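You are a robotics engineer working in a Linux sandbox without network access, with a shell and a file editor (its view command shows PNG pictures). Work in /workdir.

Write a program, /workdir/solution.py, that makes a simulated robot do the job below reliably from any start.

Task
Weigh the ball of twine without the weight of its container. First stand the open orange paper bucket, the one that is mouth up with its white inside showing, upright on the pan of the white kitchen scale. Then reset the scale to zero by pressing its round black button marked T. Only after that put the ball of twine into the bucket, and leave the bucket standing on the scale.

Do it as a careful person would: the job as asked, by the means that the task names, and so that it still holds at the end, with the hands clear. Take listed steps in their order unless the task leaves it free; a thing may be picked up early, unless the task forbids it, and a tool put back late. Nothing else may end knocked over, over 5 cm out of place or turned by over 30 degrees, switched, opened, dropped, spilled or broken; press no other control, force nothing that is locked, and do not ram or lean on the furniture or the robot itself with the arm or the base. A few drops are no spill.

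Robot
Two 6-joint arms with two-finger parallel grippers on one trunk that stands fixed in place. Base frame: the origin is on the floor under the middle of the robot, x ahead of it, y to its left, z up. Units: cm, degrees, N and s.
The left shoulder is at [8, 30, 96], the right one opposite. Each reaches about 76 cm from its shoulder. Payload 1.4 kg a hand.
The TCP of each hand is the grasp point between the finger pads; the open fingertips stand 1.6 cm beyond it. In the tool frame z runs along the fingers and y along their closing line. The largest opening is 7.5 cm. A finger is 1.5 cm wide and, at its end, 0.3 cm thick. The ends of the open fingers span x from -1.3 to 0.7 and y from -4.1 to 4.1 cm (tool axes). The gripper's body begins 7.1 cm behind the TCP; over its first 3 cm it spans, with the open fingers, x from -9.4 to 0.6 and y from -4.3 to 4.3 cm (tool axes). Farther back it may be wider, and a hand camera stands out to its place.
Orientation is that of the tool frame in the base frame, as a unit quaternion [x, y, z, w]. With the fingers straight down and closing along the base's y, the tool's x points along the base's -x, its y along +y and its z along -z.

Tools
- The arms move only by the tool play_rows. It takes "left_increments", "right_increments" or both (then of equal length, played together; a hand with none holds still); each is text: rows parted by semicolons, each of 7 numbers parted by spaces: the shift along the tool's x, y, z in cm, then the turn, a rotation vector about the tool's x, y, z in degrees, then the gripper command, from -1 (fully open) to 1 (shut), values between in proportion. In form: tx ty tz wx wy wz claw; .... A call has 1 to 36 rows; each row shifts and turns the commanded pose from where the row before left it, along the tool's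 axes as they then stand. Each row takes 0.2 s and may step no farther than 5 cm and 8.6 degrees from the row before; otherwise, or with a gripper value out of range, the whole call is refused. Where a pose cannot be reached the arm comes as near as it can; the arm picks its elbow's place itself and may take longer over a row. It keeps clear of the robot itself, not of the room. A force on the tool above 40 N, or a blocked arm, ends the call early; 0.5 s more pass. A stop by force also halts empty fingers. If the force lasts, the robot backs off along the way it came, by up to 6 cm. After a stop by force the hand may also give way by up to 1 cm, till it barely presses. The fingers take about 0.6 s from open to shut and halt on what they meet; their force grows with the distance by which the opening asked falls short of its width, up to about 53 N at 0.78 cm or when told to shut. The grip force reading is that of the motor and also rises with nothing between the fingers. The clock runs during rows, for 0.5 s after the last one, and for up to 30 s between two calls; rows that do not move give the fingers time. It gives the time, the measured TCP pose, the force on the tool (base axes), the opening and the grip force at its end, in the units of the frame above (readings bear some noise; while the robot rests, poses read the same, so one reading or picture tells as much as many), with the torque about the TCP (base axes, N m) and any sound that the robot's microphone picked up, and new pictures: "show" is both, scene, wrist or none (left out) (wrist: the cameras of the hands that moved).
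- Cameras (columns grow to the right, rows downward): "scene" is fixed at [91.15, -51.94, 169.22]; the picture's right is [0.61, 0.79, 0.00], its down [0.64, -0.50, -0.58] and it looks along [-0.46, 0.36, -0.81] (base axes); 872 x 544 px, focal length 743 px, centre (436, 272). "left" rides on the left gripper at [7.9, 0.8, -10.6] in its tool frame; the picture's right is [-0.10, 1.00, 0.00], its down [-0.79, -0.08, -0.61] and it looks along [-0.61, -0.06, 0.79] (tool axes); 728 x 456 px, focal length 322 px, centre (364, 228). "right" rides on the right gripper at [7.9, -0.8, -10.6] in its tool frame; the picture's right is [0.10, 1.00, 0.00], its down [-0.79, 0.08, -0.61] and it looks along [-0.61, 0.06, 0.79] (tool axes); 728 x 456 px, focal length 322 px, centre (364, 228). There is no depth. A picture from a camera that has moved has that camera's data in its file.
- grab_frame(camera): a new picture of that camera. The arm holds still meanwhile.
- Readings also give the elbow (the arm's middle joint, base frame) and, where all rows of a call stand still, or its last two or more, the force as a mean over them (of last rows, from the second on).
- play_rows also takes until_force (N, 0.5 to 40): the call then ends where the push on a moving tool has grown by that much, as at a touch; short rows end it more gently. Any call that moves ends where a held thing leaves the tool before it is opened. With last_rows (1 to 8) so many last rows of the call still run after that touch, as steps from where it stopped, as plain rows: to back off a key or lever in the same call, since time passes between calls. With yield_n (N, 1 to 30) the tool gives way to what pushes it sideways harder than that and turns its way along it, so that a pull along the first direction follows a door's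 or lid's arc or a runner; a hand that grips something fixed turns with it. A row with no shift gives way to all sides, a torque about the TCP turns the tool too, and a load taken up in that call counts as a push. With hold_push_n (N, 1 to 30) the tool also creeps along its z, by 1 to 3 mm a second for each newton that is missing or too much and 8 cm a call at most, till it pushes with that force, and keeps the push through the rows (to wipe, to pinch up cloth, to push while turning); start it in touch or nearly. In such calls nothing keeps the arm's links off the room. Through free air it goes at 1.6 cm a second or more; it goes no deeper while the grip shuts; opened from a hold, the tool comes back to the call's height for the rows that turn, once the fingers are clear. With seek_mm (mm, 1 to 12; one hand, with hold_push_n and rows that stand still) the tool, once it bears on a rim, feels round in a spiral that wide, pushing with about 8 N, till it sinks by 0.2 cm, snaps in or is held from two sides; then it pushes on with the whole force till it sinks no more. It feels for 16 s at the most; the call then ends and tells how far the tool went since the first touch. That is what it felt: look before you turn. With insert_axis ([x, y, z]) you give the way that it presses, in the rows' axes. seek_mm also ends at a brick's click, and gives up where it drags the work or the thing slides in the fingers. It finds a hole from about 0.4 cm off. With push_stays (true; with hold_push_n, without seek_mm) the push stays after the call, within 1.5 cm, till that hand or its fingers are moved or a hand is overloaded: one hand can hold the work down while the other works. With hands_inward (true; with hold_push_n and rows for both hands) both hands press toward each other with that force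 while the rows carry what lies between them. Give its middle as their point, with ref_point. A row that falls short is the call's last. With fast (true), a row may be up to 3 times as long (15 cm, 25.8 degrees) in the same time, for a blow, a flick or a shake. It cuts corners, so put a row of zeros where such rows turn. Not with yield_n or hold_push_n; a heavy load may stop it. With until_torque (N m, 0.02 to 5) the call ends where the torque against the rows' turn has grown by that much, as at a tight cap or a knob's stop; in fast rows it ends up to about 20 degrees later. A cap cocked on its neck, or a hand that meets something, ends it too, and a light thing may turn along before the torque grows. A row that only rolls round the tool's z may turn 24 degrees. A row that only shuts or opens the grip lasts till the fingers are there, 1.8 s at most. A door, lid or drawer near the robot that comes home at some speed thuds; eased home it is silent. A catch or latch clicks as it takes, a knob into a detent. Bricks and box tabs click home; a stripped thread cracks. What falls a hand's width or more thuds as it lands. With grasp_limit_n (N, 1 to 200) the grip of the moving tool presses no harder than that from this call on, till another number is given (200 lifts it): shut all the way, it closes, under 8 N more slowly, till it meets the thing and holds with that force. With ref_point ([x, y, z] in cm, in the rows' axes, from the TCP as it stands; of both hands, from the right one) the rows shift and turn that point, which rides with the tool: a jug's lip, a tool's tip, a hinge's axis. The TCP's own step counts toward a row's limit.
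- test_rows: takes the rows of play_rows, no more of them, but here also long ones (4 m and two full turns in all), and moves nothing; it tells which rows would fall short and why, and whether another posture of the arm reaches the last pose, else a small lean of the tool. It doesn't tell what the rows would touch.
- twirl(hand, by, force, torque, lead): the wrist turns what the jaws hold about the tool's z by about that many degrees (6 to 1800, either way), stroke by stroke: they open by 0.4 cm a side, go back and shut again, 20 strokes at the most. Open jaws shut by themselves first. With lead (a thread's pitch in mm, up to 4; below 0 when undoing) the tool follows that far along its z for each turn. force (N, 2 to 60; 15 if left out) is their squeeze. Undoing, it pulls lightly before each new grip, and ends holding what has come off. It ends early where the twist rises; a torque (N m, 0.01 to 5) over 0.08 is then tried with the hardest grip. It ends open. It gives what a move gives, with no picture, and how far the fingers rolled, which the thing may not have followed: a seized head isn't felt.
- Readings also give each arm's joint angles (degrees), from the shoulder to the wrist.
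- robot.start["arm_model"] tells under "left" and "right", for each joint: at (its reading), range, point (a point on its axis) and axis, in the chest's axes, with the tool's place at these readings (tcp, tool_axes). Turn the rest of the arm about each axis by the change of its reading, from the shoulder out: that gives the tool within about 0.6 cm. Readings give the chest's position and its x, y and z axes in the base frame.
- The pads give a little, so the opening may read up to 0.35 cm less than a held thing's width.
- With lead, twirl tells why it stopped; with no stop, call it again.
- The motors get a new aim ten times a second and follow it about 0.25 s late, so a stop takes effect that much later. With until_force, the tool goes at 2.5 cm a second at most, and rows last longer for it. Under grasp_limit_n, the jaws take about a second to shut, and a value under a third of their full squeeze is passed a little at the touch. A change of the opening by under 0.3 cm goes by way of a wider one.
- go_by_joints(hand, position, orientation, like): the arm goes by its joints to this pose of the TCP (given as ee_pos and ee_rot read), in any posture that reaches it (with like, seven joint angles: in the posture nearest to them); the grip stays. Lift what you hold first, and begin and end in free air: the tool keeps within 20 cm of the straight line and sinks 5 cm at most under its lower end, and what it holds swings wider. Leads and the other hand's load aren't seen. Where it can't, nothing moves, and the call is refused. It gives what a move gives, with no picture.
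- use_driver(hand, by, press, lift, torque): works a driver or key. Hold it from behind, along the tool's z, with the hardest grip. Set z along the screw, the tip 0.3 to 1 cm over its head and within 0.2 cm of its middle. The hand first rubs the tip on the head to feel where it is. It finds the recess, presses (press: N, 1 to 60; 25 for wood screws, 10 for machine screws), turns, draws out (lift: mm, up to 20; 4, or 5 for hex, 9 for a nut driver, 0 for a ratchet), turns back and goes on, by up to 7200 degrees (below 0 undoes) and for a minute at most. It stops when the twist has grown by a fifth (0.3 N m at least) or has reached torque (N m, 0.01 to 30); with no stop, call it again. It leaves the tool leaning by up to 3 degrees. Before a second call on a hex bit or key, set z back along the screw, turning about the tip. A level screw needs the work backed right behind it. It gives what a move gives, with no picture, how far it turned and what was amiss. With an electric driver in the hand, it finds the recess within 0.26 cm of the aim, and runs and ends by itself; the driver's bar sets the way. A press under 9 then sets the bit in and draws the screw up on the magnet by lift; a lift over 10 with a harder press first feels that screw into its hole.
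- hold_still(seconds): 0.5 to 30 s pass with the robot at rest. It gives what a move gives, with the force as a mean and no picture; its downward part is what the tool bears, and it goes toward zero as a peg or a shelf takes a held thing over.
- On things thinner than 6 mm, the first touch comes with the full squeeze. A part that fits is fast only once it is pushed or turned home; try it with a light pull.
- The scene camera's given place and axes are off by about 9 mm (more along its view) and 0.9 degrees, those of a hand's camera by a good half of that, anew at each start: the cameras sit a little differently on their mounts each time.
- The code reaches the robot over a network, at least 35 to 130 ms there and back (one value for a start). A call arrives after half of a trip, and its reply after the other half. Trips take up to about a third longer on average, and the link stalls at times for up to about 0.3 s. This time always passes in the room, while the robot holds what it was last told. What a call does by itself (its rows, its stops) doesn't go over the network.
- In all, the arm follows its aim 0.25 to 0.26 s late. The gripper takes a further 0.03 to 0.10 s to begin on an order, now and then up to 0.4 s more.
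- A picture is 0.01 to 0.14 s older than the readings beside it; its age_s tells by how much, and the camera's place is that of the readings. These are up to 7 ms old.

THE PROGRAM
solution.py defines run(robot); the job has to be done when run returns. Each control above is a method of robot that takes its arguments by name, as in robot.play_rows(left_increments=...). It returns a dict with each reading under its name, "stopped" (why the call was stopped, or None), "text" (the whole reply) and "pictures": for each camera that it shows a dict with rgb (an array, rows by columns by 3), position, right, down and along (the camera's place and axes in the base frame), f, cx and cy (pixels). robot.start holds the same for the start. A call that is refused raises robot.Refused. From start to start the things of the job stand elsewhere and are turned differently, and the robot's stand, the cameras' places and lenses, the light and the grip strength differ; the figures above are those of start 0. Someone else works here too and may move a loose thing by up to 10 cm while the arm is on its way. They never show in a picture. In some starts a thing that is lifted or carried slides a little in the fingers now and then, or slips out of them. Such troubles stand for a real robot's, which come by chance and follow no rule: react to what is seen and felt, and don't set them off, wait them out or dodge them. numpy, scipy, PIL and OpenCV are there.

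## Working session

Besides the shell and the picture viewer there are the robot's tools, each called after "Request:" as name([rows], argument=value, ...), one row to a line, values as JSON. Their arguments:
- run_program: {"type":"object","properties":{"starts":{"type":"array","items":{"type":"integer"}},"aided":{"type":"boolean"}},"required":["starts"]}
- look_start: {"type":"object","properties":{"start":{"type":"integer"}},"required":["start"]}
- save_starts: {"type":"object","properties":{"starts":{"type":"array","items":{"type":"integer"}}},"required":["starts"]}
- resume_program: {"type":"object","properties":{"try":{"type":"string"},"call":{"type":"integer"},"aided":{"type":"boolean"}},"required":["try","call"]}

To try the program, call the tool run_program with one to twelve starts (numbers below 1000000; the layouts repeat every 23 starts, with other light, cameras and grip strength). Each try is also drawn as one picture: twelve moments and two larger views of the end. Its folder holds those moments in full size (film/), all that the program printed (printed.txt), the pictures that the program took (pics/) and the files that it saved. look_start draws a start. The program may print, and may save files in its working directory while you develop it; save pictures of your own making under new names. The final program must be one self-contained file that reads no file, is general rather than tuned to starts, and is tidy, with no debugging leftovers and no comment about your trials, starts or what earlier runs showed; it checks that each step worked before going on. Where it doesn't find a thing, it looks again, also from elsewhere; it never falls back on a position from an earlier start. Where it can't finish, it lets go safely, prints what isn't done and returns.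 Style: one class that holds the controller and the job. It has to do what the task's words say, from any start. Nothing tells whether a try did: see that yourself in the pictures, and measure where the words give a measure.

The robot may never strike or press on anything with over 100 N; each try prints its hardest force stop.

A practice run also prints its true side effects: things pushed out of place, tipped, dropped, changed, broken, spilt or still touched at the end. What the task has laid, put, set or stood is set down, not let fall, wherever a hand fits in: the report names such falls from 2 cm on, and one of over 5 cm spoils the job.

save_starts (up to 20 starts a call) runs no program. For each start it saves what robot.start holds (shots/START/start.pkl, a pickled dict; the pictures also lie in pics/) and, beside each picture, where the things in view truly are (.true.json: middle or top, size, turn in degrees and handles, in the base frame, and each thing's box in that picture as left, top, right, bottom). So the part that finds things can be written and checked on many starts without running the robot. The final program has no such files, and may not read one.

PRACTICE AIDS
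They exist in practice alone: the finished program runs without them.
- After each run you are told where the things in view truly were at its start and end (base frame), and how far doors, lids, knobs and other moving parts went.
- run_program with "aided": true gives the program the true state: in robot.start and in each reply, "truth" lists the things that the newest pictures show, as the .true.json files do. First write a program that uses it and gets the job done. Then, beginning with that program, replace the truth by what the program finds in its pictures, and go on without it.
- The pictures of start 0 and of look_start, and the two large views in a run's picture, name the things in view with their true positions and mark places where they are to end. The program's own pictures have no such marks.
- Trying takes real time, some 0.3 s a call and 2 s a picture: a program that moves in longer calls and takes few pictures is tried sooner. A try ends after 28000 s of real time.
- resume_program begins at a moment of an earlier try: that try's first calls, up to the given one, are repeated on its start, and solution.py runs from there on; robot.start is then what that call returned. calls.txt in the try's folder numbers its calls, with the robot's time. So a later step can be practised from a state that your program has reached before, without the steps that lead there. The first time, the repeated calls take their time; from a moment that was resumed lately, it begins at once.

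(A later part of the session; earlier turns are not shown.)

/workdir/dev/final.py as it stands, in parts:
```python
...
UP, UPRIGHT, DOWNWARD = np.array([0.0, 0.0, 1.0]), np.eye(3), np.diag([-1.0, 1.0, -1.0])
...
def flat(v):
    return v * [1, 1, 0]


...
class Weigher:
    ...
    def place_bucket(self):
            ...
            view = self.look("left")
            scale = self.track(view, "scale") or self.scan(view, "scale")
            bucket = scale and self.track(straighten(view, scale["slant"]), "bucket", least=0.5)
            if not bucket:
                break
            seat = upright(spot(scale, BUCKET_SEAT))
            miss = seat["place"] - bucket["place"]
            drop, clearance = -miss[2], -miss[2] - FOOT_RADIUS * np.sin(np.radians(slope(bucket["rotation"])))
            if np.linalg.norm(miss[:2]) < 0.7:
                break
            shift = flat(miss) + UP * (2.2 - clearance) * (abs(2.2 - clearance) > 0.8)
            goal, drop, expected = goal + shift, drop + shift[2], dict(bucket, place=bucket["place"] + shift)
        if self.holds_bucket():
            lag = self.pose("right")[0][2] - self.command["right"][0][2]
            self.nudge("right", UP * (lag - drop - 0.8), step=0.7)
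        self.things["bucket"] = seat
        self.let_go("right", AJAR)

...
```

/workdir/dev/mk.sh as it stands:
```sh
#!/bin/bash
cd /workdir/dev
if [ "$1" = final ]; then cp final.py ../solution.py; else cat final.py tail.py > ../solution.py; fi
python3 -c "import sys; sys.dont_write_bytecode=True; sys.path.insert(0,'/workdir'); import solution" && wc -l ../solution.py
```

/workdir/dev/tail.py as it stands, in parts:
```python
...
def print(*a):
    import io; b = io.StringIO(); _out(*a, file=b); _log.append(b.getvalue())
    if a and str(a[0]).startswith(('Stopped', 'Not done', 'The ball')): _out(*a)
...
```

View /workdir/dev/c.jpg

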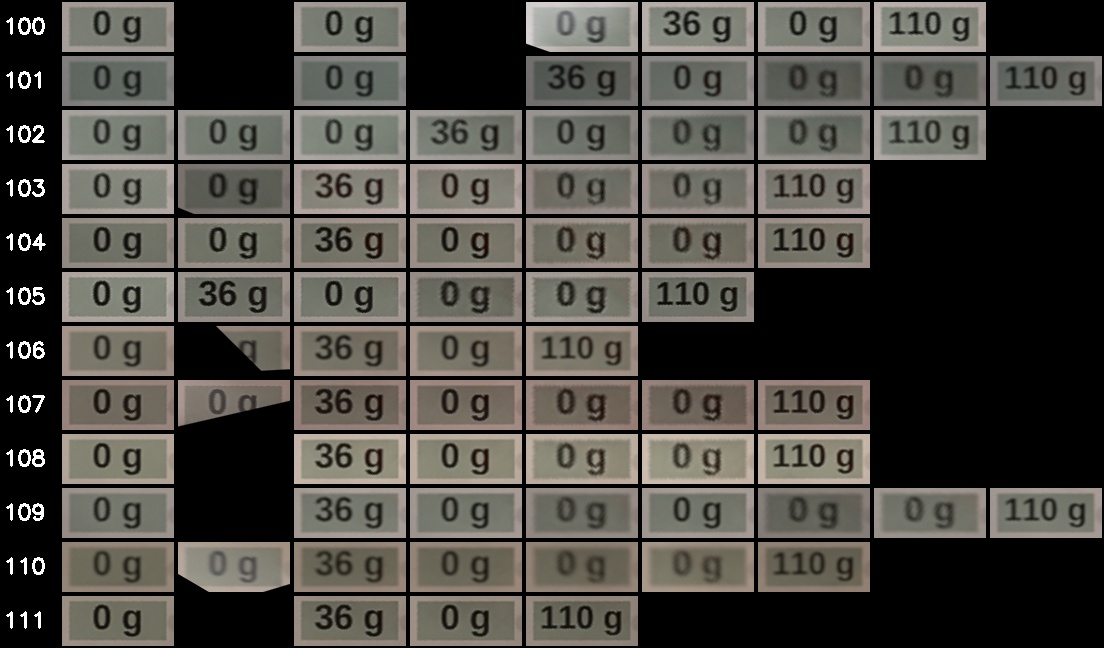

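Request:
run_program(starts=[112,113,114,115,116,119,120,121,122,7001,7005,7020], aided=false)

```text
start 112: the program ran to its end; ended at 112 s after 68 calls; force stops 0; side effects: none; picture: runs/019_start112/film.png
truly, at the start (base frame, cm): blank bucket middle [67.3, -17.8, 82.2], turned -157.0 degrees; kitchen scale middle [55.1, 7.2, 75.9], turned -97.0 degrees; kitchen scale tare button middle [45.9, 2.8, 76.9], slid to -0.0 (shut 0.0, open 0.2); ball of twine middle [47.8, 35.1, 78.6], turned -156.0 degrees; masking tape middle [75.5, 22.9, 76.2], turned -90.0 degrees; twine length middle [77.9, -41.8, 75.1]; twine length middle [78.0, -43.6, 75.4]; twine length middle [76.5, -49.3, 75.3]; twine length middle [77.2, -48.8, 75.1]; twine length middle [77.1, -49.4, 75.6]; twine length middle [79.7, -45.5, 75.4]; twine length middle [80.4, -43.5, 75.2]
truly, at the end (base frame, cm): blank bucket middle [56.7, 7.3, 84.0], turned -139.0 degrees; kitchen scale middle [55.1, 7.2, 75.9], turned -97.0 degrees; ball of twine middle [56.7, 7.7, 81.3], turned 170.0 degrees
truly, parts that move: kitchen scale tare button slides from 0 (shut) to 2 (open) mm: -0 at the start, -0 to 1.9 on the way, -0 at the end
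The ball is in the bucket on the zeroed scale.

start 113: the program ran to its end; ended at 117 s after 70 calls; force stops 0; side effects: none; picture: runs/019_start113/film.png
truly, at the start (base frame, cm): blank bucket middle [49.5, -38.2, 82.2], turned -138.0 degrees; kitchen scale middle [55.2, -12.2, 75.9], turned -72.0 degrees; kitchen scale tare button middle [48.7, -20.0, 76.9], slid to -0.0 (shut 0.0, open 0.2); ball of twine middle [51.9, 21.5, 78.6], turned 158.0 degrees; masking tape middle [63.9, 17.0, 76.2], turned -90.0 degrees; twine handle middle [49.7, -87.2, 83.9]; twine handle middle [48.9, -87.9, 82.4]; twine handle middle [50.8, -86.9, 85.5]; twine handle middle [50.5, -87.1, 81.4]; twine handle middle [51.8, -86.9, 84.6]; twine handle middle [49.8, -87.5, 77.5]; twine handle middle [52.6, -86.8, 83.1]; twine handle middle [51.6, -86.8, 79.3]; twine handle middle [50.6, -87.0, 76.2]; twine handle middle [53.4, -87.0, 80.8]; finished bucket middle [52.0, -92.1, 88.2], turned 90.0 degrees
truly, at the end (base frame, cm): blank bucket middle [57.4, -11.6, 84.0], turned -135.0 degrees; kitchen scale middle [55.2, -12.2, 75.9], turned -73.0 degrees; kitchen scale tare button middle [48.7, -20.0, 76.9], slid to -0.0 (shut 0.0, open 0.2); ball of twine middle [60.3, -13.7, 81.3], turned 133.0 degrees; masking tape middle [63.9, 17.0, 76.2], turned -90.0 degrees
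truly, parts that move: kitchen scale tare button slides from 0 (shut) to 2 (open) mm: -0 at the start, -0 to 2 on the way, -0 at the end
The ball is in the bucket on the zeroed scale.

start 114: the program ran to its end; ended at 110 s after 70 calls; force stops 0; side effects: none; picture: runs/019_start114/film.png
truly, at the start (base frame, cm): blank bucket middle [47.2, -20.1, 82.2], turned -38.0 degrees; kitchen scale middle [51.8, 5.0, 75.9], turned -90.0 degrees; kitchen scale tare button middle [43.2, -0.5, 76.9], slid to -0.0 (shut 0.0, open 0.2); ball of twine middle [41.9, 25.4, 78.6], turned -44.0 degrees; masking tape middle [67.3, 22.0, 76.2], turned -90.0 degrees; twine length middle [72.9, -36.8, 75.1]
truly, at the end (base frame, cm): blank bucket middle [53.6, 5.1, 84.0], turned -71.0 degrees; kitchen scale middle [51.8, 5.0, 75.9], turned -90.0 degrees; kitchen scale tare button middle [43.2, -0.5, 76.9], slid to -0.0 (shut 0.0, open 0.2); ball of twine middle [53.6, 5.7, 81.3], turned -73.0 degrees; masking tape middle [67.3, 22.0, 76.2], turned -90.0 degrees
truly, parts that move: kitchen scale tare button slides from 0 (shut) to 2 (open) mm: -0 at the start, -0 to 2 on the way, -0 at the end
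The ball is in the bucket on the zeroed scale.

start 115: the program ran to its end; ended at 124 s after 71 calls; force stops 0; side effects: none; picture: runs/019_start115/film.png
truly, at the start (base frame, cm): blank bucket middle [47.0, -35.7, 82.2], turned -57.0 degrees; kitchen scale middle [55.7, -1.7, 75.9], turned -106.0 degrees; kitchen scale tare button middle [45.9, -4.6, 76.9], slid to -0.0 (shut 0.0, open 0.2); ball of twine middle [46.9, 23.9, 78.6], turned -114.0 degrees; masking tape middle [64.8, 17.0, 76.2], turned -90.0 degrees; twine handle middle [49.7, -87.2, 83.9]; twine handle middle [48.9, -87.9, 82.4]; twine handle middle [50.8, -86.9, 85.5]; twine handle middle [50.5, -87.1, 81.4]; twine handle middle [51.8, -86.9, 84.6]; twine handle middle [49.8, -87.5, 77.5]; twine handle middle [52.6, -86.8, 83.1]; twine handle middle [51.6, -86.8, 79.3]; twine handle middle [50.6, -87.0, 76.2]; twine handle middle [53.4, -87.0, 80.8]; finished bucket middle [52.0, -92.1, 87.4], turned 70.0 degrees
truly, at the end (base frame, cm): blank bucket middle [57.9, -1.6, 84.0], turned -72.0 degrees; kitchen scale middle [55.7, -1.7, 75.9], turned -106.0 degrees; kitchen scale tare button middle [45.9, -4.6, 76.9], slid to -0.0 (shut 0.0, open 0.2); ball of twine middle [60.5, -2.1, 81.3], turned -136.0 degrees; masking tape middle [64.8, 17.0, 76.2], turned -90.0 degrees
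truly, parts that move: kitchen scale tare button slides from 0 (shut) to 2 (open) mm: -0 at the start, -0 to 2 on the way, -0 at the end
The ball is in the bucket on the zeroed scale.

start 116: the program ran to its end; ended at 147 s after 94 calls; force stops 0; side effects: none; picture: runs/019_start116/film.png
truly, at the start (base frame, cm): blank bucket middle [56.3, -23.5, 82.2], turned 4.0 degrees; kitchen scale middle [50.1, 5.0, 75.9], turned -90.0 degrees; kitchen scale tare button middle [41.5, -0.5, 76.9], slid to -0.0 (shut 0.0, open 0.2); ball of twine middle [44.9, 26.3, 78.6], turned -101.0 degrees; masking tape middle [65.6, 22.0, 76.2], turned -90.0 degrees; twine length middle [77.9, -36.8, 75.1]; twine length middle [78.0, -38.6, 75.4]; twine length middle [77.1, -44.4, 75.6]; twine length middle [77.2, -43.8, 75.1]; twine length middle [79.7, -40.5, 75.4]; twine length middle [80.4, -38.5, 75.2]
truly, at the end (base frame, cm): blank bucket middle [51.2, 4.3, 84.0], turned -15.0 degrees; kitchen scale middle [50.1, 5.0, 75.9], turned -90.0 degrees; kitchen scale tare button middle [41.5, -0.5, 76.9], slid to -0.0 (shut 0.0, open 0.2); ball of twine middle [50.7, 5.3, 81.3], turned -77.0 degrees; masking tape middle [65.6, 22.0, 76.2], turned -90.0 degrees
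truly, parts that move: kitchen scale tare button slides from 0 (shut) to 2 (open) mm: -0 at the start, -0 to 2 on the way, -0 at the end
The ball is in the bucket on the zeroed scale.

start 119: the program ran to its end; ended at 145 s after 91 calls; force stops 0; side effects: none; picture: runs/019_start119/film.png
truly, at the start (base frame, cm): blank bucket middle [53.3, -34.7, 82.2], turned 114.0 degrees; kitchen scale middle [49.3, -6.9, 75.9], turned -80.0 degrees; kitchen scale tare button middle [41.7, -13.8, 76.9], slid to -0.0 (shut 0.0, open 0.2); ball of twine middle [41.6, 13.5, 78.6], turned 175.0 degrees; masking tape middle [64.9, 17.0, 76.2], turned -90.0 degrees; twine handle middle [49.7, -87.2, 83.9]; twine handle middle [48.9, -87.9, 82.4]; twine handle middle [50.8, -86.9, 85.5]; twine handle middle [50.5, -87.1, 81.4]; twine handle middle [51.8, -86.9, 84.6]; twine handle middle [49.8, -87.5, 77.5]; twine handle middle [52.6, -86.8, 83.1]; twine handle middle [51.6, -86.8, 79.3]; twine handle middle [50.6, -87.0, 76.2]; twine handle middle [53.4, -87.0, 80.8]; finished bucket middle [52.0, -92.1, 87.4], turned 70.0 degrees
truly, at the end (base frame, cm): blank bucket middle [51.0, -7.0, 84.0], turned 137.0 degrees; kitchen scale middle [49.3, -6.9, 75.9], turned -80.0 degrees; kitchen scale tare button middle [41.8, -13.8, 76.9], slid to -0.0 (shut 0.0, open 0.2); ball of twine middle [51.7, -7.5, 81.3], turned 175.0 degrees; masking tape middle [64.9, 17.0, 76.2], turned -90.0 degrees
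truly, parts that move: kitchen scale tare button slides from 0 (shut) to 2 (open) mm: -0 at the start, -0 to 2 on the way, -0 at the end
The ball is in the bucket on the zeroed scale.

start 120: the program ran to its end; ended at 111 s after 66 calls; force stops 0; side effects: none; picture: runs/019_start120/film.png
truly, at the start (base frame, cm): blank bucket middle [65.2, -28.8, 82.2], turned -133.0 degrees; kitchen scale middle [60.0, 0.9, 75.9], turned -90.0 degrees; kitchen scale tare button middle [51.4, -4.6, 76.9], slid to -0.0 (shut 0.0, open 0.2); ball of twine middle [48.5, 29.6, 78.6], turned 65.0 degrees; masking tape middle [75.5, 17.9, 76.2], turned -90.0 degrees; twine length middle [77.9, -46.8, 75.1]; twine length middle [78.0, -48.6, 75.4]
truly, at the end (base frame, cm): blank bucket middle [61.6, 1.6, 84.0], turned -132.0 degrees; kitchen scale middle [60.0, 0.9, 75.9], turned -90.0 degrees; kitchen scale tare button middle [51.4, -4.6, 76.9], slid to -0.0 (shut 0.0, open 0.2); ball of twine middle [63.3, 1.1, 81.3], turned 38.0 degrees
truly, parts that move: kitchen scale tare button slides from 0 (shut) to 2 (open) mm: -0 at the start, -0 to 2 on the way, -0 at the end
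The ball is in the bucket on the zeroed scale.

start 121: the program ran to its end; ended at 134 s after 87 calls; force stops 0; side effects: none; picture: runs/019_start121/film.png
truly, at the start (base frame, cm): blank bucket middle [56.6, -23.6, 82.2], turned 1.0 degrees; kitchen scale middle [47.0, 2.8, 75.9], turned -112.0 degrees; kitchen scale tare button middle [37.0, 0.9, 76.9], slid to -0.0 (shut 0.0, open 0.2); ball of twine middle [42.9, 25.9, 78.6], turned 39.0 degrees; masking tape middle [64.6, 22.0, 76.2], turned -90.0 degrees; twine length middle [72.9, -36.8, 75.1]; twine length middle [73.0, -38.6, 75.4]; twine length middle [72.1, -44.4, 75.6]; twine length middle [74.7, -40.5, 75.4]; twine length middle [75.4, -38.5, 75.2]; twine length middle [76.7, -39.0, 75.2]; twine length middle [76.5, -41.9, 75.6]; twine length middle [78.8, -39.8, 75.3]; twine length middle [80.0, -37.9, 75.4]; twine length middle [80.0, -42.7, 75.3]
truly, at the end (base frame, cm): blank bucket middle [48.3, 3.0, 84.0], turned 17.0 degrees; kitchen scale middle [47.0, 2.8, 75.9], turned -112.0 degrees; kitchen scale tare button middle [37.0, 0.9, 76.9], slid to -0.0 (shut 0.0, open 0.2); ball of twine middle [47.8, 3.6, 81.3], turned 23.0 degrees; masking tape middle [64.6, 22.0, 76.2], turned -90.0 degrees
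truly, parts that move: kitchen scale tare button slides from 0 (shut) to 2 (open) mm: -0 at the start, -0 to 2 on the way, -0 at the end
The ball is in the bucket on the zeroed scale.

start 122: the program ran to its end; ended at 126 s after 70 calls; force stops 0; side effects: none; picture: runs/019_start122/film.png
truly, at the start (base frame, cm): blank bucket middle [67.3, -17.2, 82.2], turned -104.0 degrees; kitchen scale middle [60.0, 9.5, 75.9], turned -90.0 degrees; kitchen scale tare button middle [51.4, 4.0, 76.9], slid to -0.0 (shut 0.0, open 0.2); ball of twine middle [60.4, 33.5, 78.6], turned 99.0 degrees; masking tape middle [75.5, 26.5, 76.2], turned -90.0 degrees
truly, at the end (base frame, cm): blank bucket middle [62.3, 11.4, 84.0], turned -115.0 degrees; kitchen scale middle [60.0, 9.5, 75.9], turned -90.0 degrees; kitchen scale tare button middle [51.4, 4.0, 76.9], slid to -0.0 (shut 0.0, open 0.2); ball of twine middle [63.0, 11.2, 81.3], turned 75.0 degrees
truly, parts that move: kitchen scale tare button slides from 0 (shut) to 2 (open) mm: -0 at the start, -0 to 1.1 on the way, -0 at the end
The ball is in the bucket on the zeroed scale.

start 7001: the program ran to its end; ended at 126 s after 77 calls; force stops 0; side effects: none; picture: runs/019_start7001/film.png
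truly, at the start (base frame, cm): blank bucket middle [56.3, -32.4, 82.2], turned -42.0 degrees; kitchen scale middle [50.7, -5.0, 75.9], turned -90.0 degrees; kitchen scale tare button middle [42.1, -10.5, 76.9], slid to -0.0 (shut 0.0, open 0.2); ball of twine middle [48.9, 19.6, 78.6], turned 69.0 degrees; masking tape middle [66.2, 12.0, 76.2], turned -90.0 degrees; twine handle middle [54.7, -92.2, 83.9]; twine handle middle [53.9, -92.9, 82.4]; twine handle middle [55.8, -91.9, 85.5]; twine handle middle [55.5, -92.1, 81.4]
truly, at the end (base frame, cm): blank bucket middle [52.9, -5.2, 84.0], turned -26.0 degrees; kitchen scale middle [50.7, -5.0, 75.9], turned -90.0 degrees; kitchen scale tare button middle [42.1, -10.5, 76.9], slid to -0.0 (shut 0.0, open 0.2); ball of twine middle [53.2, -6.0, 81.3], turned 41.0 degrees
truly, parts that move: kitchen scale tare button slides from 0 (shut) to 2 (open) mm: -0 at the start, -0 to 1.1 on the way, -0 at the end
The ball is in the bucket on the zeroed scale.

start 7005: the program ran to its end; ended at 141 s after 88 calls; force stops 0; side effects: none; picture: runs/019_start7005/film.png
truly, at the start (base frame, cm): blank bucket middle [55.2, -31.8, 82.2], turned -4.0 degrees; kitchen scale middle [48.2, -2.4, 75.9], turned -105.0 degrees; kitchen scale tare button middle [38.4, -5.4, 76.9], slid to -0.0 (shut 0.0, open 0.2); ball of twine middle [48.7, 16.5, 78.6], turned 99.0 degrees; masking tape middle [65.5, 18.0, 76.2], turned -90.0 degrees; twine handle middle [44.7, -92.2, 83.9]; twine handle middle [45.8, -91.9, 85.5]; twine handle middle [43.9, -92.9, 82.4]; twine handle middle [45.5, -92.1, 81.4]; twine handle middle [46.8, -91.9, 84.6]; twine handle middle [47.6, -91.8, 83.1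]; twine handle middle [46.6, -91.8, 79.3]; twine handle middle [44.8, -92.5, 77.5]; twine handle middle [45.6, -92.0, 76.2]; twine handle middle [48.4, -92.0, 80.8]; twine length middle [66.5, -54.3, 75.3]
truly, at the end (base frame, cm): blank bucket middle [50.1, -2.7, 84.0], turned 14.0 degrees; kitchen scale middle [48.2, -2.4, 75.9], turned -105.0 degrees; kitchen scale tare button middle [38.4, -5.4, 76.9], slid to -0.0 (shut 0.0, open 0.2); ball of twine middle [50.3, -2.5, 81.3], turned 65.0 degrees; masking tape middle [65.5, 18.0, 76.2], turned -90.0 degrees; twine length middle [67.9, -46.8, 75.1]; twine length middle [68.0, -48.6, 75.4]; twine length middle [66.5, -54.3, 75.3]
truly, parts that move: kitchen scale tare button slides from 0 (shut) to 2 (open) mm: -0 at the start, -0 to 2 on the way, -0 at the end
The ball is in the bucket on the zeroed scale.

start 7020: the program ran to its end; ended at 125 s after 81 calls; force stops 0; side effects: none; picture: runs/019_start7020/film.png
truly, at the start (base frame, cm): blank bucket middle [65.2, -28.8, 82.2], turned -133.0 degrees; kitchen scale middle [60.0, 0.9, 75.9], turned -90.0 degrees; kitchen scale tare button middle [51.4, -4.6, 76.9], slid to -0.0 (shut 0.0, open 0.2); ball of twine middle [48.5, 29.6, 78.6], turned 65.0 degrees; masking tape middle [75.5, 17.9, 76.2], turned -90.0 degrees
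truly, at the end (base frame, cm): blank bucket middle [61.9, 1.2, 84.0], turned -142.0 degrees; kitchen scale middle [60.0, 0.9, 75.9], turned -90.0 degrees; kitchen scale tare button middle [51.4, -4.6, 76.9], slid to -0.0 (shut 0.0, open 0.2); ball of twine middle [64.3, 0.3, 81.3], turned 36.0 degrees
truly, parts that move: kitchen scale tare button slides from 0 (shut) to 2 (open) mm: -0 at the start, -0 to 1.8 on the way, -0 at the end
The ball is in the bucket on the zeroed scale.
```

```bash
cd /workdir/dev; OMP_NUM_THREADS=1 python3 disp.py 19; for d in ../runs/01[89]_*; do echo -n "${d##*start}: "; ls $d/pics/*.png | grep -v /000_ | sed 's/.*_\(.\).*png/\1/' | tr -d '\n'; echo " | $(cat $d/printed.txt | tr '\n' ' ')"; done
```

```text
100: rrlrrrsrlrlrrrrrlllllrr | The ball is in the bucket on the zeroed scale. 
101: rrlrrrrlrllrrrrrlllllrr | The ball is in the bucket on the zeroed scale. 
102: rrrrlrrrrlrllrrrrrlllllrr | The ball is in the bucket on the zeroed scale. 
103: rrlrlrrrrrlllllrr | The ball is in the bucket on the zeroed scale. 
104: rrlrlrrrrrlllllrr | The ball is in the bucket on the zeroed scale. 
105: rrlrlrrrrrlllllrr | The ball is in the bucket on the zeroed scale. 
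106: rrlrlrrrrrlllllrr | The ball is in the bucket on the zeroed scale. 
107: rrlrrrllrrrrrlllllrr | The ball is in the bucket on the zeroed scale. 
108: rrlrlrrrrrrlllllrr | The ball is in the bucket on the zeroed scale. 
109: rrlrllrrrrrllllrrllllllrr | The ball is in the bucket on the zeroed scale. 
110: rrlrrlrrrrrlllllrr | The ball is in the bucket on the zeroed scale. 
111: rrlrlrrrrrlllllrr | The ball is in the bucket on the zeroed scale. 
112: rrlrllrrrrrlllllrr | The ball is in the bucket on the zeroed scale. 
113: rrlrlrrrrrllllllrr | The ball is in the bucket on the zeroed scale. 
114: rrlrllrrrrrlllllrr | The ball is in the bucket on the zeroed scale. 
115: rrrrlrlrrrrrlllllrr | The ball is in the bucket on the zeroed scale. 
116: rrlrllllrrrrrllllrrllllllrr | The ball is in the bucket on the zeroed scale. 
119: rrlrlrrrrrllllrrlllllllrr | The ball is in the bucket on the zeroed scale. 
120: rrlrlrrrrrlllllrr | The ball is in the bucket on the zeroed scale. 
121: rrlrllrrrrrllllrrllllllrr | The ball is in the bucket on the zeroed scale. 
122: rrlrllrrrrrlllllrr | The ball is in the bucket on the zeroed scale. 
7001: rrlrllllrrrrrrlllllrr | The ball is in the bucket on the zeroed scale. 
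7005: rrlrlrrrrrrllllrrllllllrr | The ball is in the bucket on the zeroed scale. 
7020: rrlrllllrrrrrrllllllrr | The ball is in the bucket on the zeroed scale. 
```

View /workdir/dev/c.jpg

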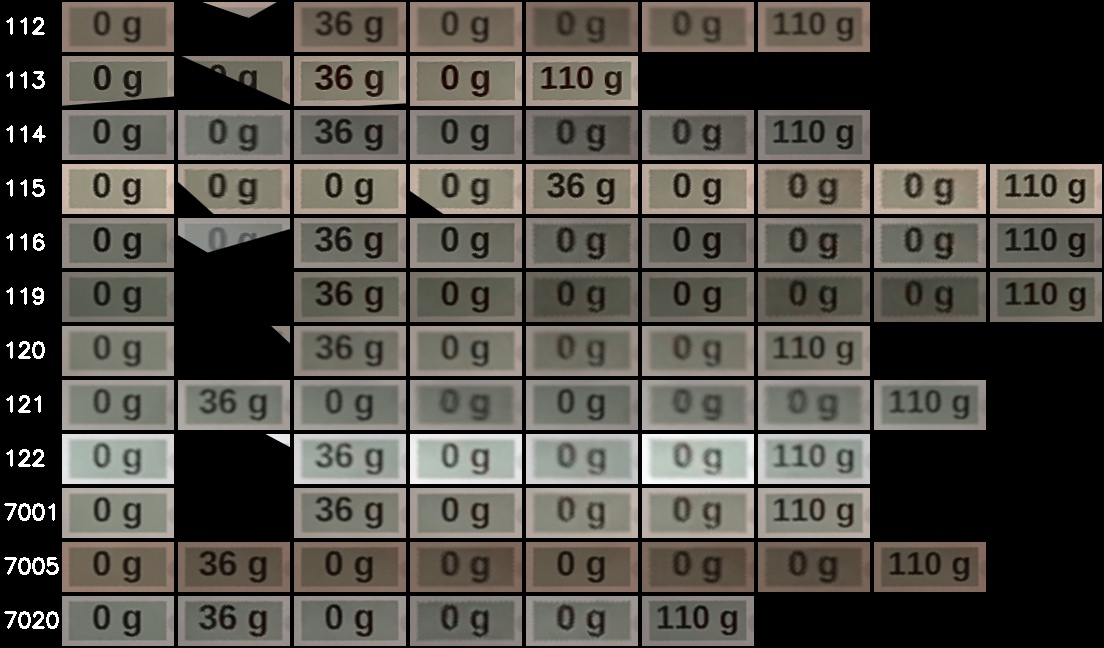

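```bash
cd /workdir/dev; cat > pm.py <<'E'
import sys,glob,cv2,numpy as np
W=int(sys.argv[1]); rows=[]
for a in sys.argv[2:]:
    st,idx=a.split(':'); d=sorted(glob.glob(f'/workdir/runs/*_start{st}'))[-1]
    fs=[f for f in sorted(glob.glob(d+'/pics/*.png')) if '/000_' not in f]; t=[]
    for i in idx.split(','):
        im=cv2.resize(cv2.imread(fs[int(i)]),(W,int(W*456/728)),interpolation=cv2.INTER_AREA)
        cv2.putText(im,st+' '+fs[int(i)].split('/')[-1][:-4],(3,14),0,.45,(0,255,255),1); t.append(im)
    rows.append(np.hstack(t))
cv2.imwrite('c.jpg',np.vstack(rows))
E
python3 pm.py 300 109:12,13,14,18,19 116:14,15,16,20,21 119:11,12,13,17,18 121:12,13,14,18,19 7005:12,13,14,18,19; cp c.jpg m0.jpg; python3 pm.py 300 100:1,3,4,5,7 101:1,3,4,6,8 102:1,3,5,7,10 107:1,3,4,5,6; cp c.jpg m1.jpg
```

```text
(no output)
```

View /workdir/dev/m0.jpg

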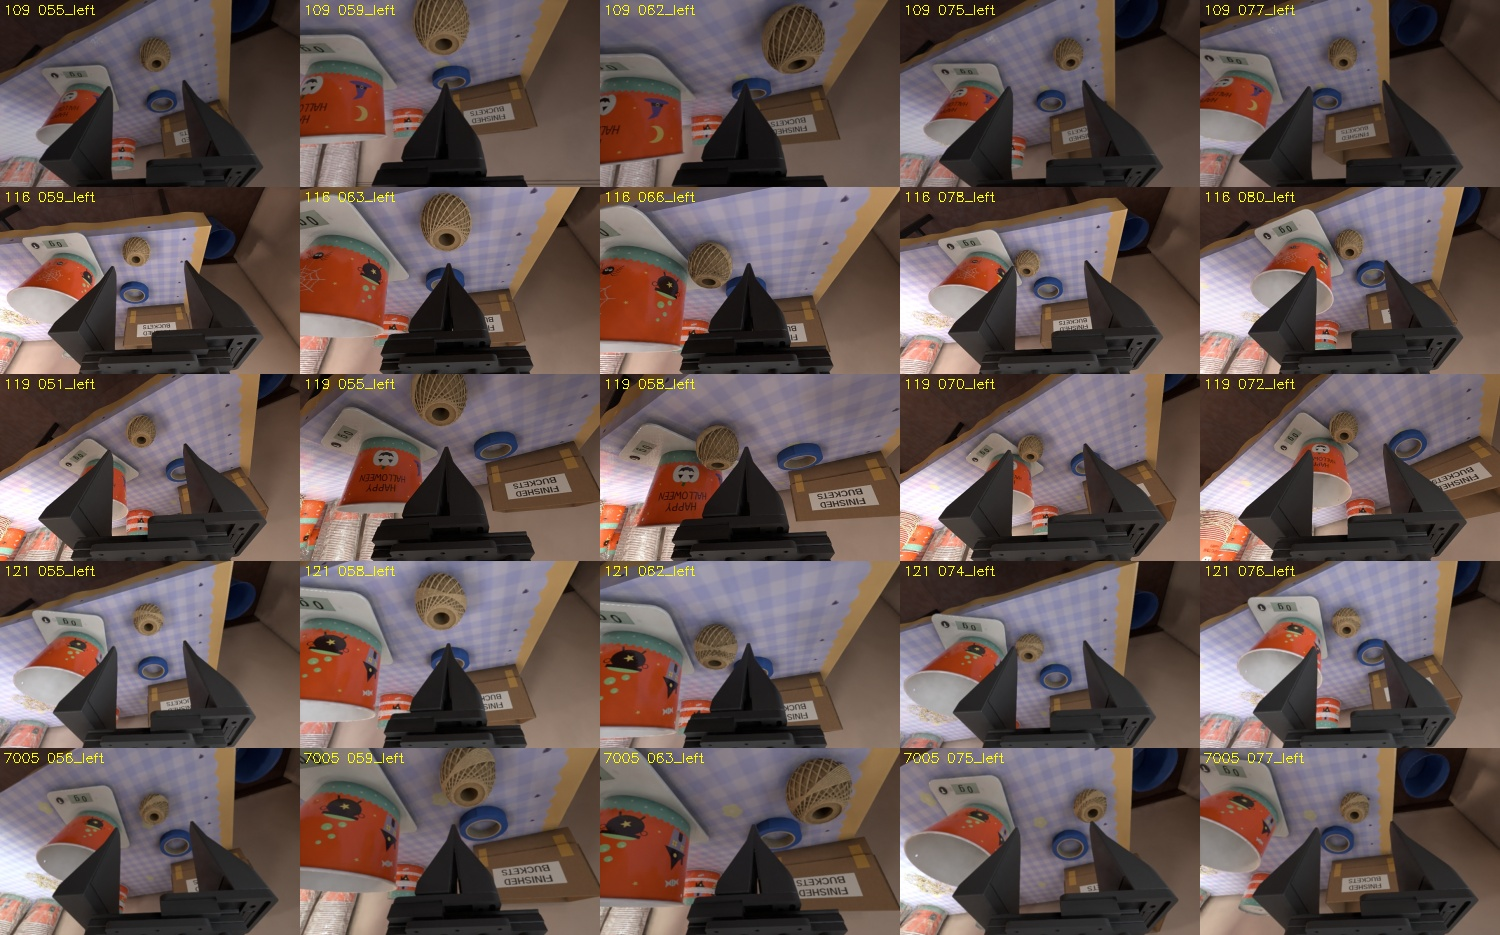

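View /workdir/dev/m1.jpg

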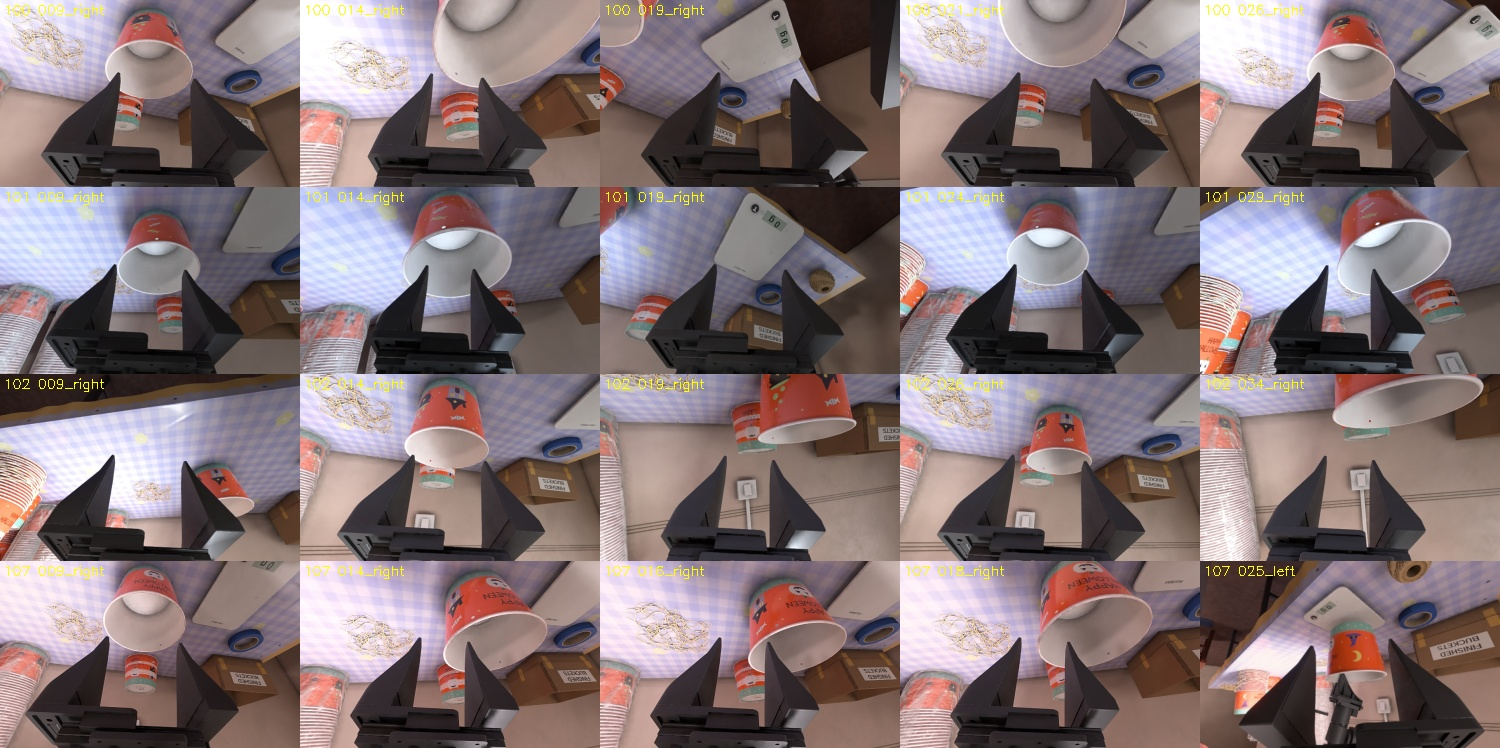

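```bash
cd /workdir/dev; python3 pm.py 380 116:4,5,6,7 7001:4,5,6,7 7020:4,5,6,7
```

```text
(no output)
```

View /workdir/dev/c.jpg

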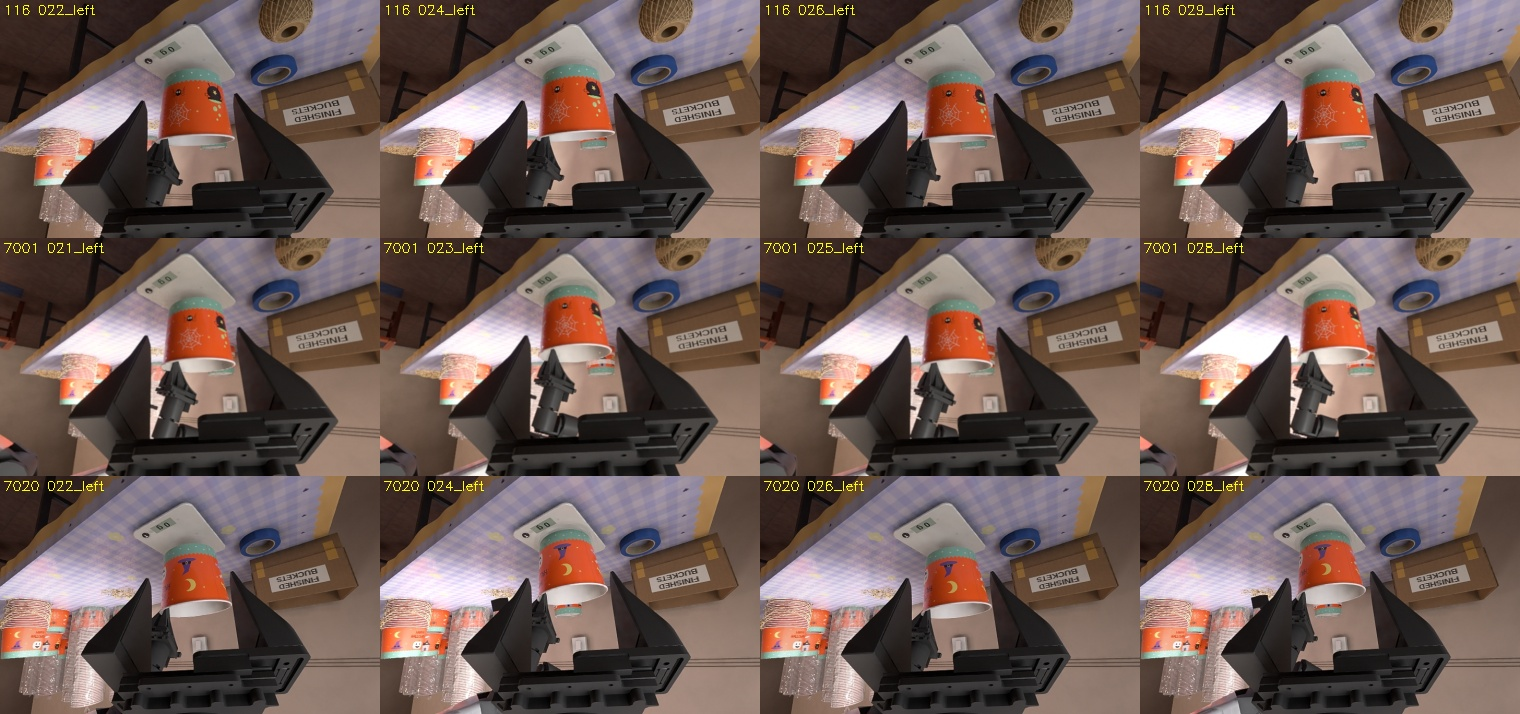

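```bash
cd /workdir/dev; ./mk.sh
```

```text
1039 ../solution.py
```

Request:
run_program(starts=[116,7001,7020], aided=true)

```text
start 116: the program ran to its end; ended at 121 s after 75 calls; force stops 0; side effects: none; picture: runs/020_start116/film.png
truly, at the start (base frame, cm): blank bucket middle [56.3, -23.5, 82.2], turned 4.0 degrees; kitchen scale middle [50.1, 5.0, 75.9], turned -90.0 degrees; kitchen scale tare button middle [41.5, -0.5, 76.9], slid to -0.0 (shut 0.0, open 0.2); ball of twine middle [44.9, 26.3, 78.6], turned -101.0 degrees; masking tape middle [65.6, 22.0, 76.2], turned -90.0 degrees; twine length middle [77.9, -36.8, 75.1]; twine length middle [78.0, -38.6, 75.4]; twine length middle [77.1, -44.4, 75.6]; twine length middle [77.2, -43.8, 75.1]; twine length middle [79.7, -40.5, 75.4]; twine length middle [80.4, -38.5, 75.2]
truly, at the end (base frame, cm): blank bucket middle [52.2, 5.4, 84.0], turned -8.0 degrees; kitchen scale middle [50.1, 5.0, 75.9], turned -90.0 degrees; kitchen scale tare button middle [41.5, -0.5, 76.9], slid to -0.0 (shut 0.0, open 0.2); ball of twine middle [51.6, 5.8, 81.3], turned -120.0 degrees; masking tape middle [65.6, 22.0, 76.2], turned -90.0 degrees
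truly, parts that move: kitchen scale tare button slides from 0 (shut) to 2 (open) mm: -0 at the start, -0 to 2 on the way, -0 at the end
The ball is in the bucket on the zeroed scale.

start 7001: the program ran to its end; ended at 123 s after 77 calls; force stops 0; side effects: none; picture: runs/020_start7001/film.png
truly, at the start (base frame, cm): blank bucket middle [56.3, -32.4, 82.2], turned -42.0 degrees; kitchen scale middle [50.7, -5.0, 75.9], turned -90.0 degrees; kitchen scale tare button middle [42.1, -10.5, 76.9], slid to -0.0 (shut 0.0, open 0.2); ball of twine middle [48.9, 19.6, 78.6], turned 69.0 degrees; masking tape middle [66.2, 12.0, 76.2], turned -90.0 degrees; twine handle middle [54.7, -92.2, 83.9]; twine handle middle [53.9, -92.9, 82.4]; twine handle middle [55.8, -91.9, 85.5]; twine handle middle [55.5, -92.1, 81.4]
truly, at the end (base frame, cm): blank bucket middle [52.9, -4.9, 84.0], turned -25.0 degrees; kitchen scale middle [50.7, -5.0, 75.9], turned -90.0 degrees; kitchen scale tare button middle [42.1, -10.5, 76.9], slid to -0.0 (shut 0.0, open 0.2); ball of twine middle [53.2, -5.7, 81.3], turned 41.0 degrees
truly, parts that move: kitchen scale tare button slides from 0 (shut) to 2 (open) mm: -0 at the start, -0 to 2 on the way, -0 at the end
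The ball is in the bucket on the zeroed scale.

start 7020: the program ran to its end; ended at 144 s after 93 calls; force stops 0; side effects: none; picture: runs/020_start7020/film.png
truly, at the start (base frame, cm): blank bucket middle [65.2, -28.8, 82.2], turned -133.0 degrees; kitchen scale middle [60.0, 0.9, 75.9], turned -90.0 degrees; kitchen scale tare button middle [51.4, -4.6, 76.9], slid to -0.0 (shut 0.0, open 0.2); ball of twine middle [48.5, 29.6, 78.6], turned 65.0 degrees; masking tape middle [75.5, 17.9, 76.2], turned -90.0 degrees
truly, at the end (base frame, cm): blank bucket middle [61.5, 1.5, 84.0], turned -143.0 degrees; kitchen scale middle [60.0, 0.9, 75.9], turned -90.0 degrees; kitchen scale tare button middle [51.4, -4.6, 76.9], slid to -0.0 (shut 0.0, open 0.2); ball of twine middle [63.9, 0.4, 81.3], turned 49.0 degrees
truly, parts that move: kitchen scale tare button slides from 0 (shut) to 2 (open) mm: -0 at the start, -0 to 1.9 on the way, -0 at the end
The ball is in the bucket on the zeroed scale.
```

```bash
cd /workdir/dev; ./mk.sh final; for s in 116 7001 7020; do echo "## $s"; awk '/grip<take_bucket/{p=1} p&&/let_go/{exit} p' ../runs/020_start$s/dev.txt | grep -v "look v" | cut -c1-150; done
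```

```text
962 ../solution.py
## 116
  26.2 r nudge<grip<take_bucket [ 56.6 -31.6  86.9] tilt 21 err [-0.1 -0.2  0.4] r0.6 F[-5. -0.  0.] gap 0.26 
  28.0 r take_bucket<place_bucket [ 56.1 -31.6  92.2] tilt 21 err [-0.3 -0.1 -1.2] r1.3 F[-6.  2. -4.] gap 0.26 
  32.5 r place_bucket [50.1 -3.6 92.2] tilt 21 err [-0.3 -0.2  0.3] r0.6 F[-12.  -8.  -4.] gap 0.26 
       scale [50.1  4.8 75. ] q0.88 sh0.82 lean 0.6 slant [-1.1 -0.6] true-err [ 0.  -0.2  0. ] tilt 0 
       bucket [50.4  5.  80.4] q0.86 sh0.83 lean 4.6 slant [0. 0.] true-err [-0.2 -0.3  0. ] tilt 4 
  34.1 r place_bucket [51.  -3.8 91.3] tilt 21 err [-0.3  0.2  0.3] r0.6 F[7. 4. 2.] gap 0.26 
       scale [50.1  4.8 75. ] q0.88 sh0.82 lean 0.5 slant [-1.1 -0.6] true-err [ 0.  -0.2  0. ] tilt 0 
       bucket [51.3  5.3 79.6] q0.78 sh0.77 lean 4.5 slant [-0. -0.] true-err [-0.2 -0.2  0.1] tilt 4 
  36.3 r nudge<place_bucket [51.  -3.8 88.1] tilt 21 err [0.1 0.3 1. ] r1.2 F[6. 3. 5.] gap 0.26 
## 7001
  27.3 r nudge<grip<take_bucket [ 54.3 -40.4  87.4] tilt 21 err [ 0.  -0.   0.2] r0.3 F[-6.  2.  0.] gap 0.31 
  29.1 r take_bucket<place_bucket [ 54.3 -40.4  93. ] tilt 21 err [-0.2  0.1 -0.5] r0.6 F[-6.  2. -4.] gap 0.31 
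  33.6 r place_bucket [ 53.1 -12.   93. ] tilt 21 err [-0.  -0.1  0.1] r0.5 F[-12.  -4.  -5.] gap 0.31 
       scale [50.5 -5.3 74.4] q0.88 sh0.82 lean 0.4 slant [2.1 0.3] true-err [-0.2 -0.3 -0.6] tilt 0 
       bucket [52.3 -4.7 79.9] q0.80 sh0.96 lean 1.7 slant [-0. -0.] true-err [-0.1 -0.5 -0.8] tilt 1 
  36.1 r place_bucket [ 52.6 -12.7  91.8] tilt 21 err [-0.4  0.1 -1.1] r1.5 F[8. 3. 1.] gap 0.31 
       scale [50.5 -5.3 74.4] q0.88 sh0.82 lean 0.4 slant [2.  0.2] true-err [-0.2 -0.3 -0.6] tilt 0 
       bucket [50.9 -4.9 77.2] q0.78 sh0.96 lean 3.2 slant [-0.  0.] true-err [-0.3 -0.3 -0.6] tilt 3 
  38.0 r place_bucket [ 53.4 -13.2  93.3] tilt 21 err [-0.1  0.1  0.5] r0.8 F[-9. -1. -3.] gap 0.31 
       scale [50.5 -5.2 74.3] q0.89 sh0.82 lean 0.5 slant [2.  0.2] true-err [-0.2 -0.3 -0.7] tilt 0 
       bucket [52.6 -5.3 80.4] q0.79 sh0.94 lean 1.3 slant [-0. -0.] true-err [-0.2 -0.5 -0.8] tilt 1 
  39.8 r place_bucket [ 52.6 -13.2  91.4] tilt 21 err [-0.3 -0.2 -0.8] r1.3 F[11.  3.  0.] gap 0.31 
       scale [50.5 -5.2 74.3] q0.87 sh0.82 lean 0.6 slant [1.9 0.2] true-err [-0.2 -0.2 -0.7] tilt 0 
       bucket [51.  -5.6 77. ] q0.81 sh0.96 lean 2.8 slant [0. 0.] true-err [-0.3 -0.2 -0.7] tilt 3 
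  41.5 r place_bucket [ 53.4 -12.9  93. ] tilt 21 err [-0.  -0.1  0.3] r0.7 F[-9. -3. -2.] gap 0.31 
       scale [50.5 -5.2 74.3] q0.88 sh0.82 lean 0.6 slant [1.8 0.3] true-err [-0.2 -0.2 -0.7] tilt 0 
       bucket [52.6 -5.4 79.8] q0.81 sh0.96 lean 1.6 slant [-0. -0.] true-err [-0.2 -0.4 -0.8] tilt 1 
  42.9 r place_bucket [ 52.7 -12.7  91.7] tilt 21 err [-0.2 -0.3 -1. ] r1.5 F[11.  3.  1.] gap 0.31 
  45.0 r nudge<place_bucket [ 52.7 -12.7  87.5] tilt 21 err [0.5 0.  1.9] r2.1 F[7. 2. 8.] gap 0.34 
## 7020
  26.1 r nudge<grip<take_bucket [ 64.6 -37.3  88.2] tilt 41 err [-0.1  0.2  0.5] r0.4 F[-12.   2.   1.] gap 0.32 
  28.1 r take_bucket<place_bucket [ 64.2 -37.1  94.7] tilt 41 err [-0.   0.  -0.2] r0.5 F[-12.   2.  -4.] gap 0.32 
  33.2 r place_bucket [59.2 -5.5 94.7] tilt 41 err [ 0.  -0.2  0.1] r0.2 F[-9. -5. -4.] gap 0.36 
       scale [60.   1.3 74.7] q0.88 sh0.82 lean 0.4 slant [-1.6  1.9] true-err [ 0.   0.4 -0.3] tilt 0 
       bucket [61.6  2.  80.7] q0.75 sh0.87 lean 2.4 slant [0. 0.] true-err [-0.1  0.4 -0.4] tilt 3 
  35.5 r place_bucket [58.8 -6.1 92.9] tilt 41 err [-0.3 -0.1 -1.1] r2.0 F[12.  7.  1.] gap 0.36 
       scale [60.   1.3 74.6] q0.86 sh0.81 lean 0.4 slant [-1.5  1.8] true-err [ 0.   0.4 -0.4] tilt 0 
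       bucket [60.4  1.4 77.6] q0.80 sh0.93 lean 2.7 slant [0. 0.] true-err [-0.2  0.4 -0.4] tilt 3 
  37.7 r place_bucket [59.7 -6.2 94.3] tilt 41 err [-0.2  0.1  0.8] r0.7 F[-8. -5. -3.] gap 0.36 
       scale [60.   1.3 74.6] q0.88 sh0.81 lean 0.4 slant [-1.5  1.8] true-err [-0.   0.4 -0.4] tilt 0 
       bucket [62.   1.8 81. ] q0.77 sh0.88 lean 2.5 slant [-0. -0.] true-err [-0.1  0.4 -0.4] tilt 3 
  40.0 r place_bucket [59.  -6.8 92.2] tilt 41 err [-0.2  0.1 -1.2] r2.0 F[8. 5. 0.] gap 0.35 
       scale [60.   1.2 74.6] q0.86 sh0.81 lean 0.4 slant [-1.5  1.7] true-err [ 0.   0.3 -0.4] tilt 0 
       bucket [60.7  1.1 77.1] q0.76 sh0.93 lean 2.0 slant [0.  0.1] true-err [-0.3  0.4 -0.1] tilt 2 
  42.1 r nudge<place_bucket [59.  -6.8 89.6] tilt 41 err [0.3 0.3 0.7] r0.6 F[0. 1. 2.] gap 0.35 
```

```bash
cd /workdir/dev; python3 - <<'E'
s=open('final.py').read()
old='''            if np.linalg.norm(miss[:2]) < 0.7:
                break
            shift = flat(miss) + UP * (2.2 - clearance) * (abs(2.2 - clearance) > 0.8)
'''
new='''            if np.linalg.norm(miss[:2]) < 0.8 + 0.1 * attempt:
                break
            shift = 0.65 * flat(miss) + UP * max(0, 1.8 - clearance)
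'''
assert s.count(old)==1
open('final.py','w').write(s.replace(old,new))
E
./mk.sh final; cp final.py final_v5.py; python3 -c "print([(n,n%23) for n in range(20010,20034)])"
```

```text
962 ../solution.py
[(20010, 0), (20011, 1), (20012, 2), (20013, 3), (20014, 4), (20015, 5), (20016, 6), (20017, 7), (20018, 8), (20019, 9), (20020, 10), (20021, 11), (20022, 12), (20023, 13), (20024, 14), (20025, 15), (20026, 16), (20027, 17), (20028, 18), (20029, 19), (20030, 20), (20031, 21), (20032, 22), (20033, 0)]
```

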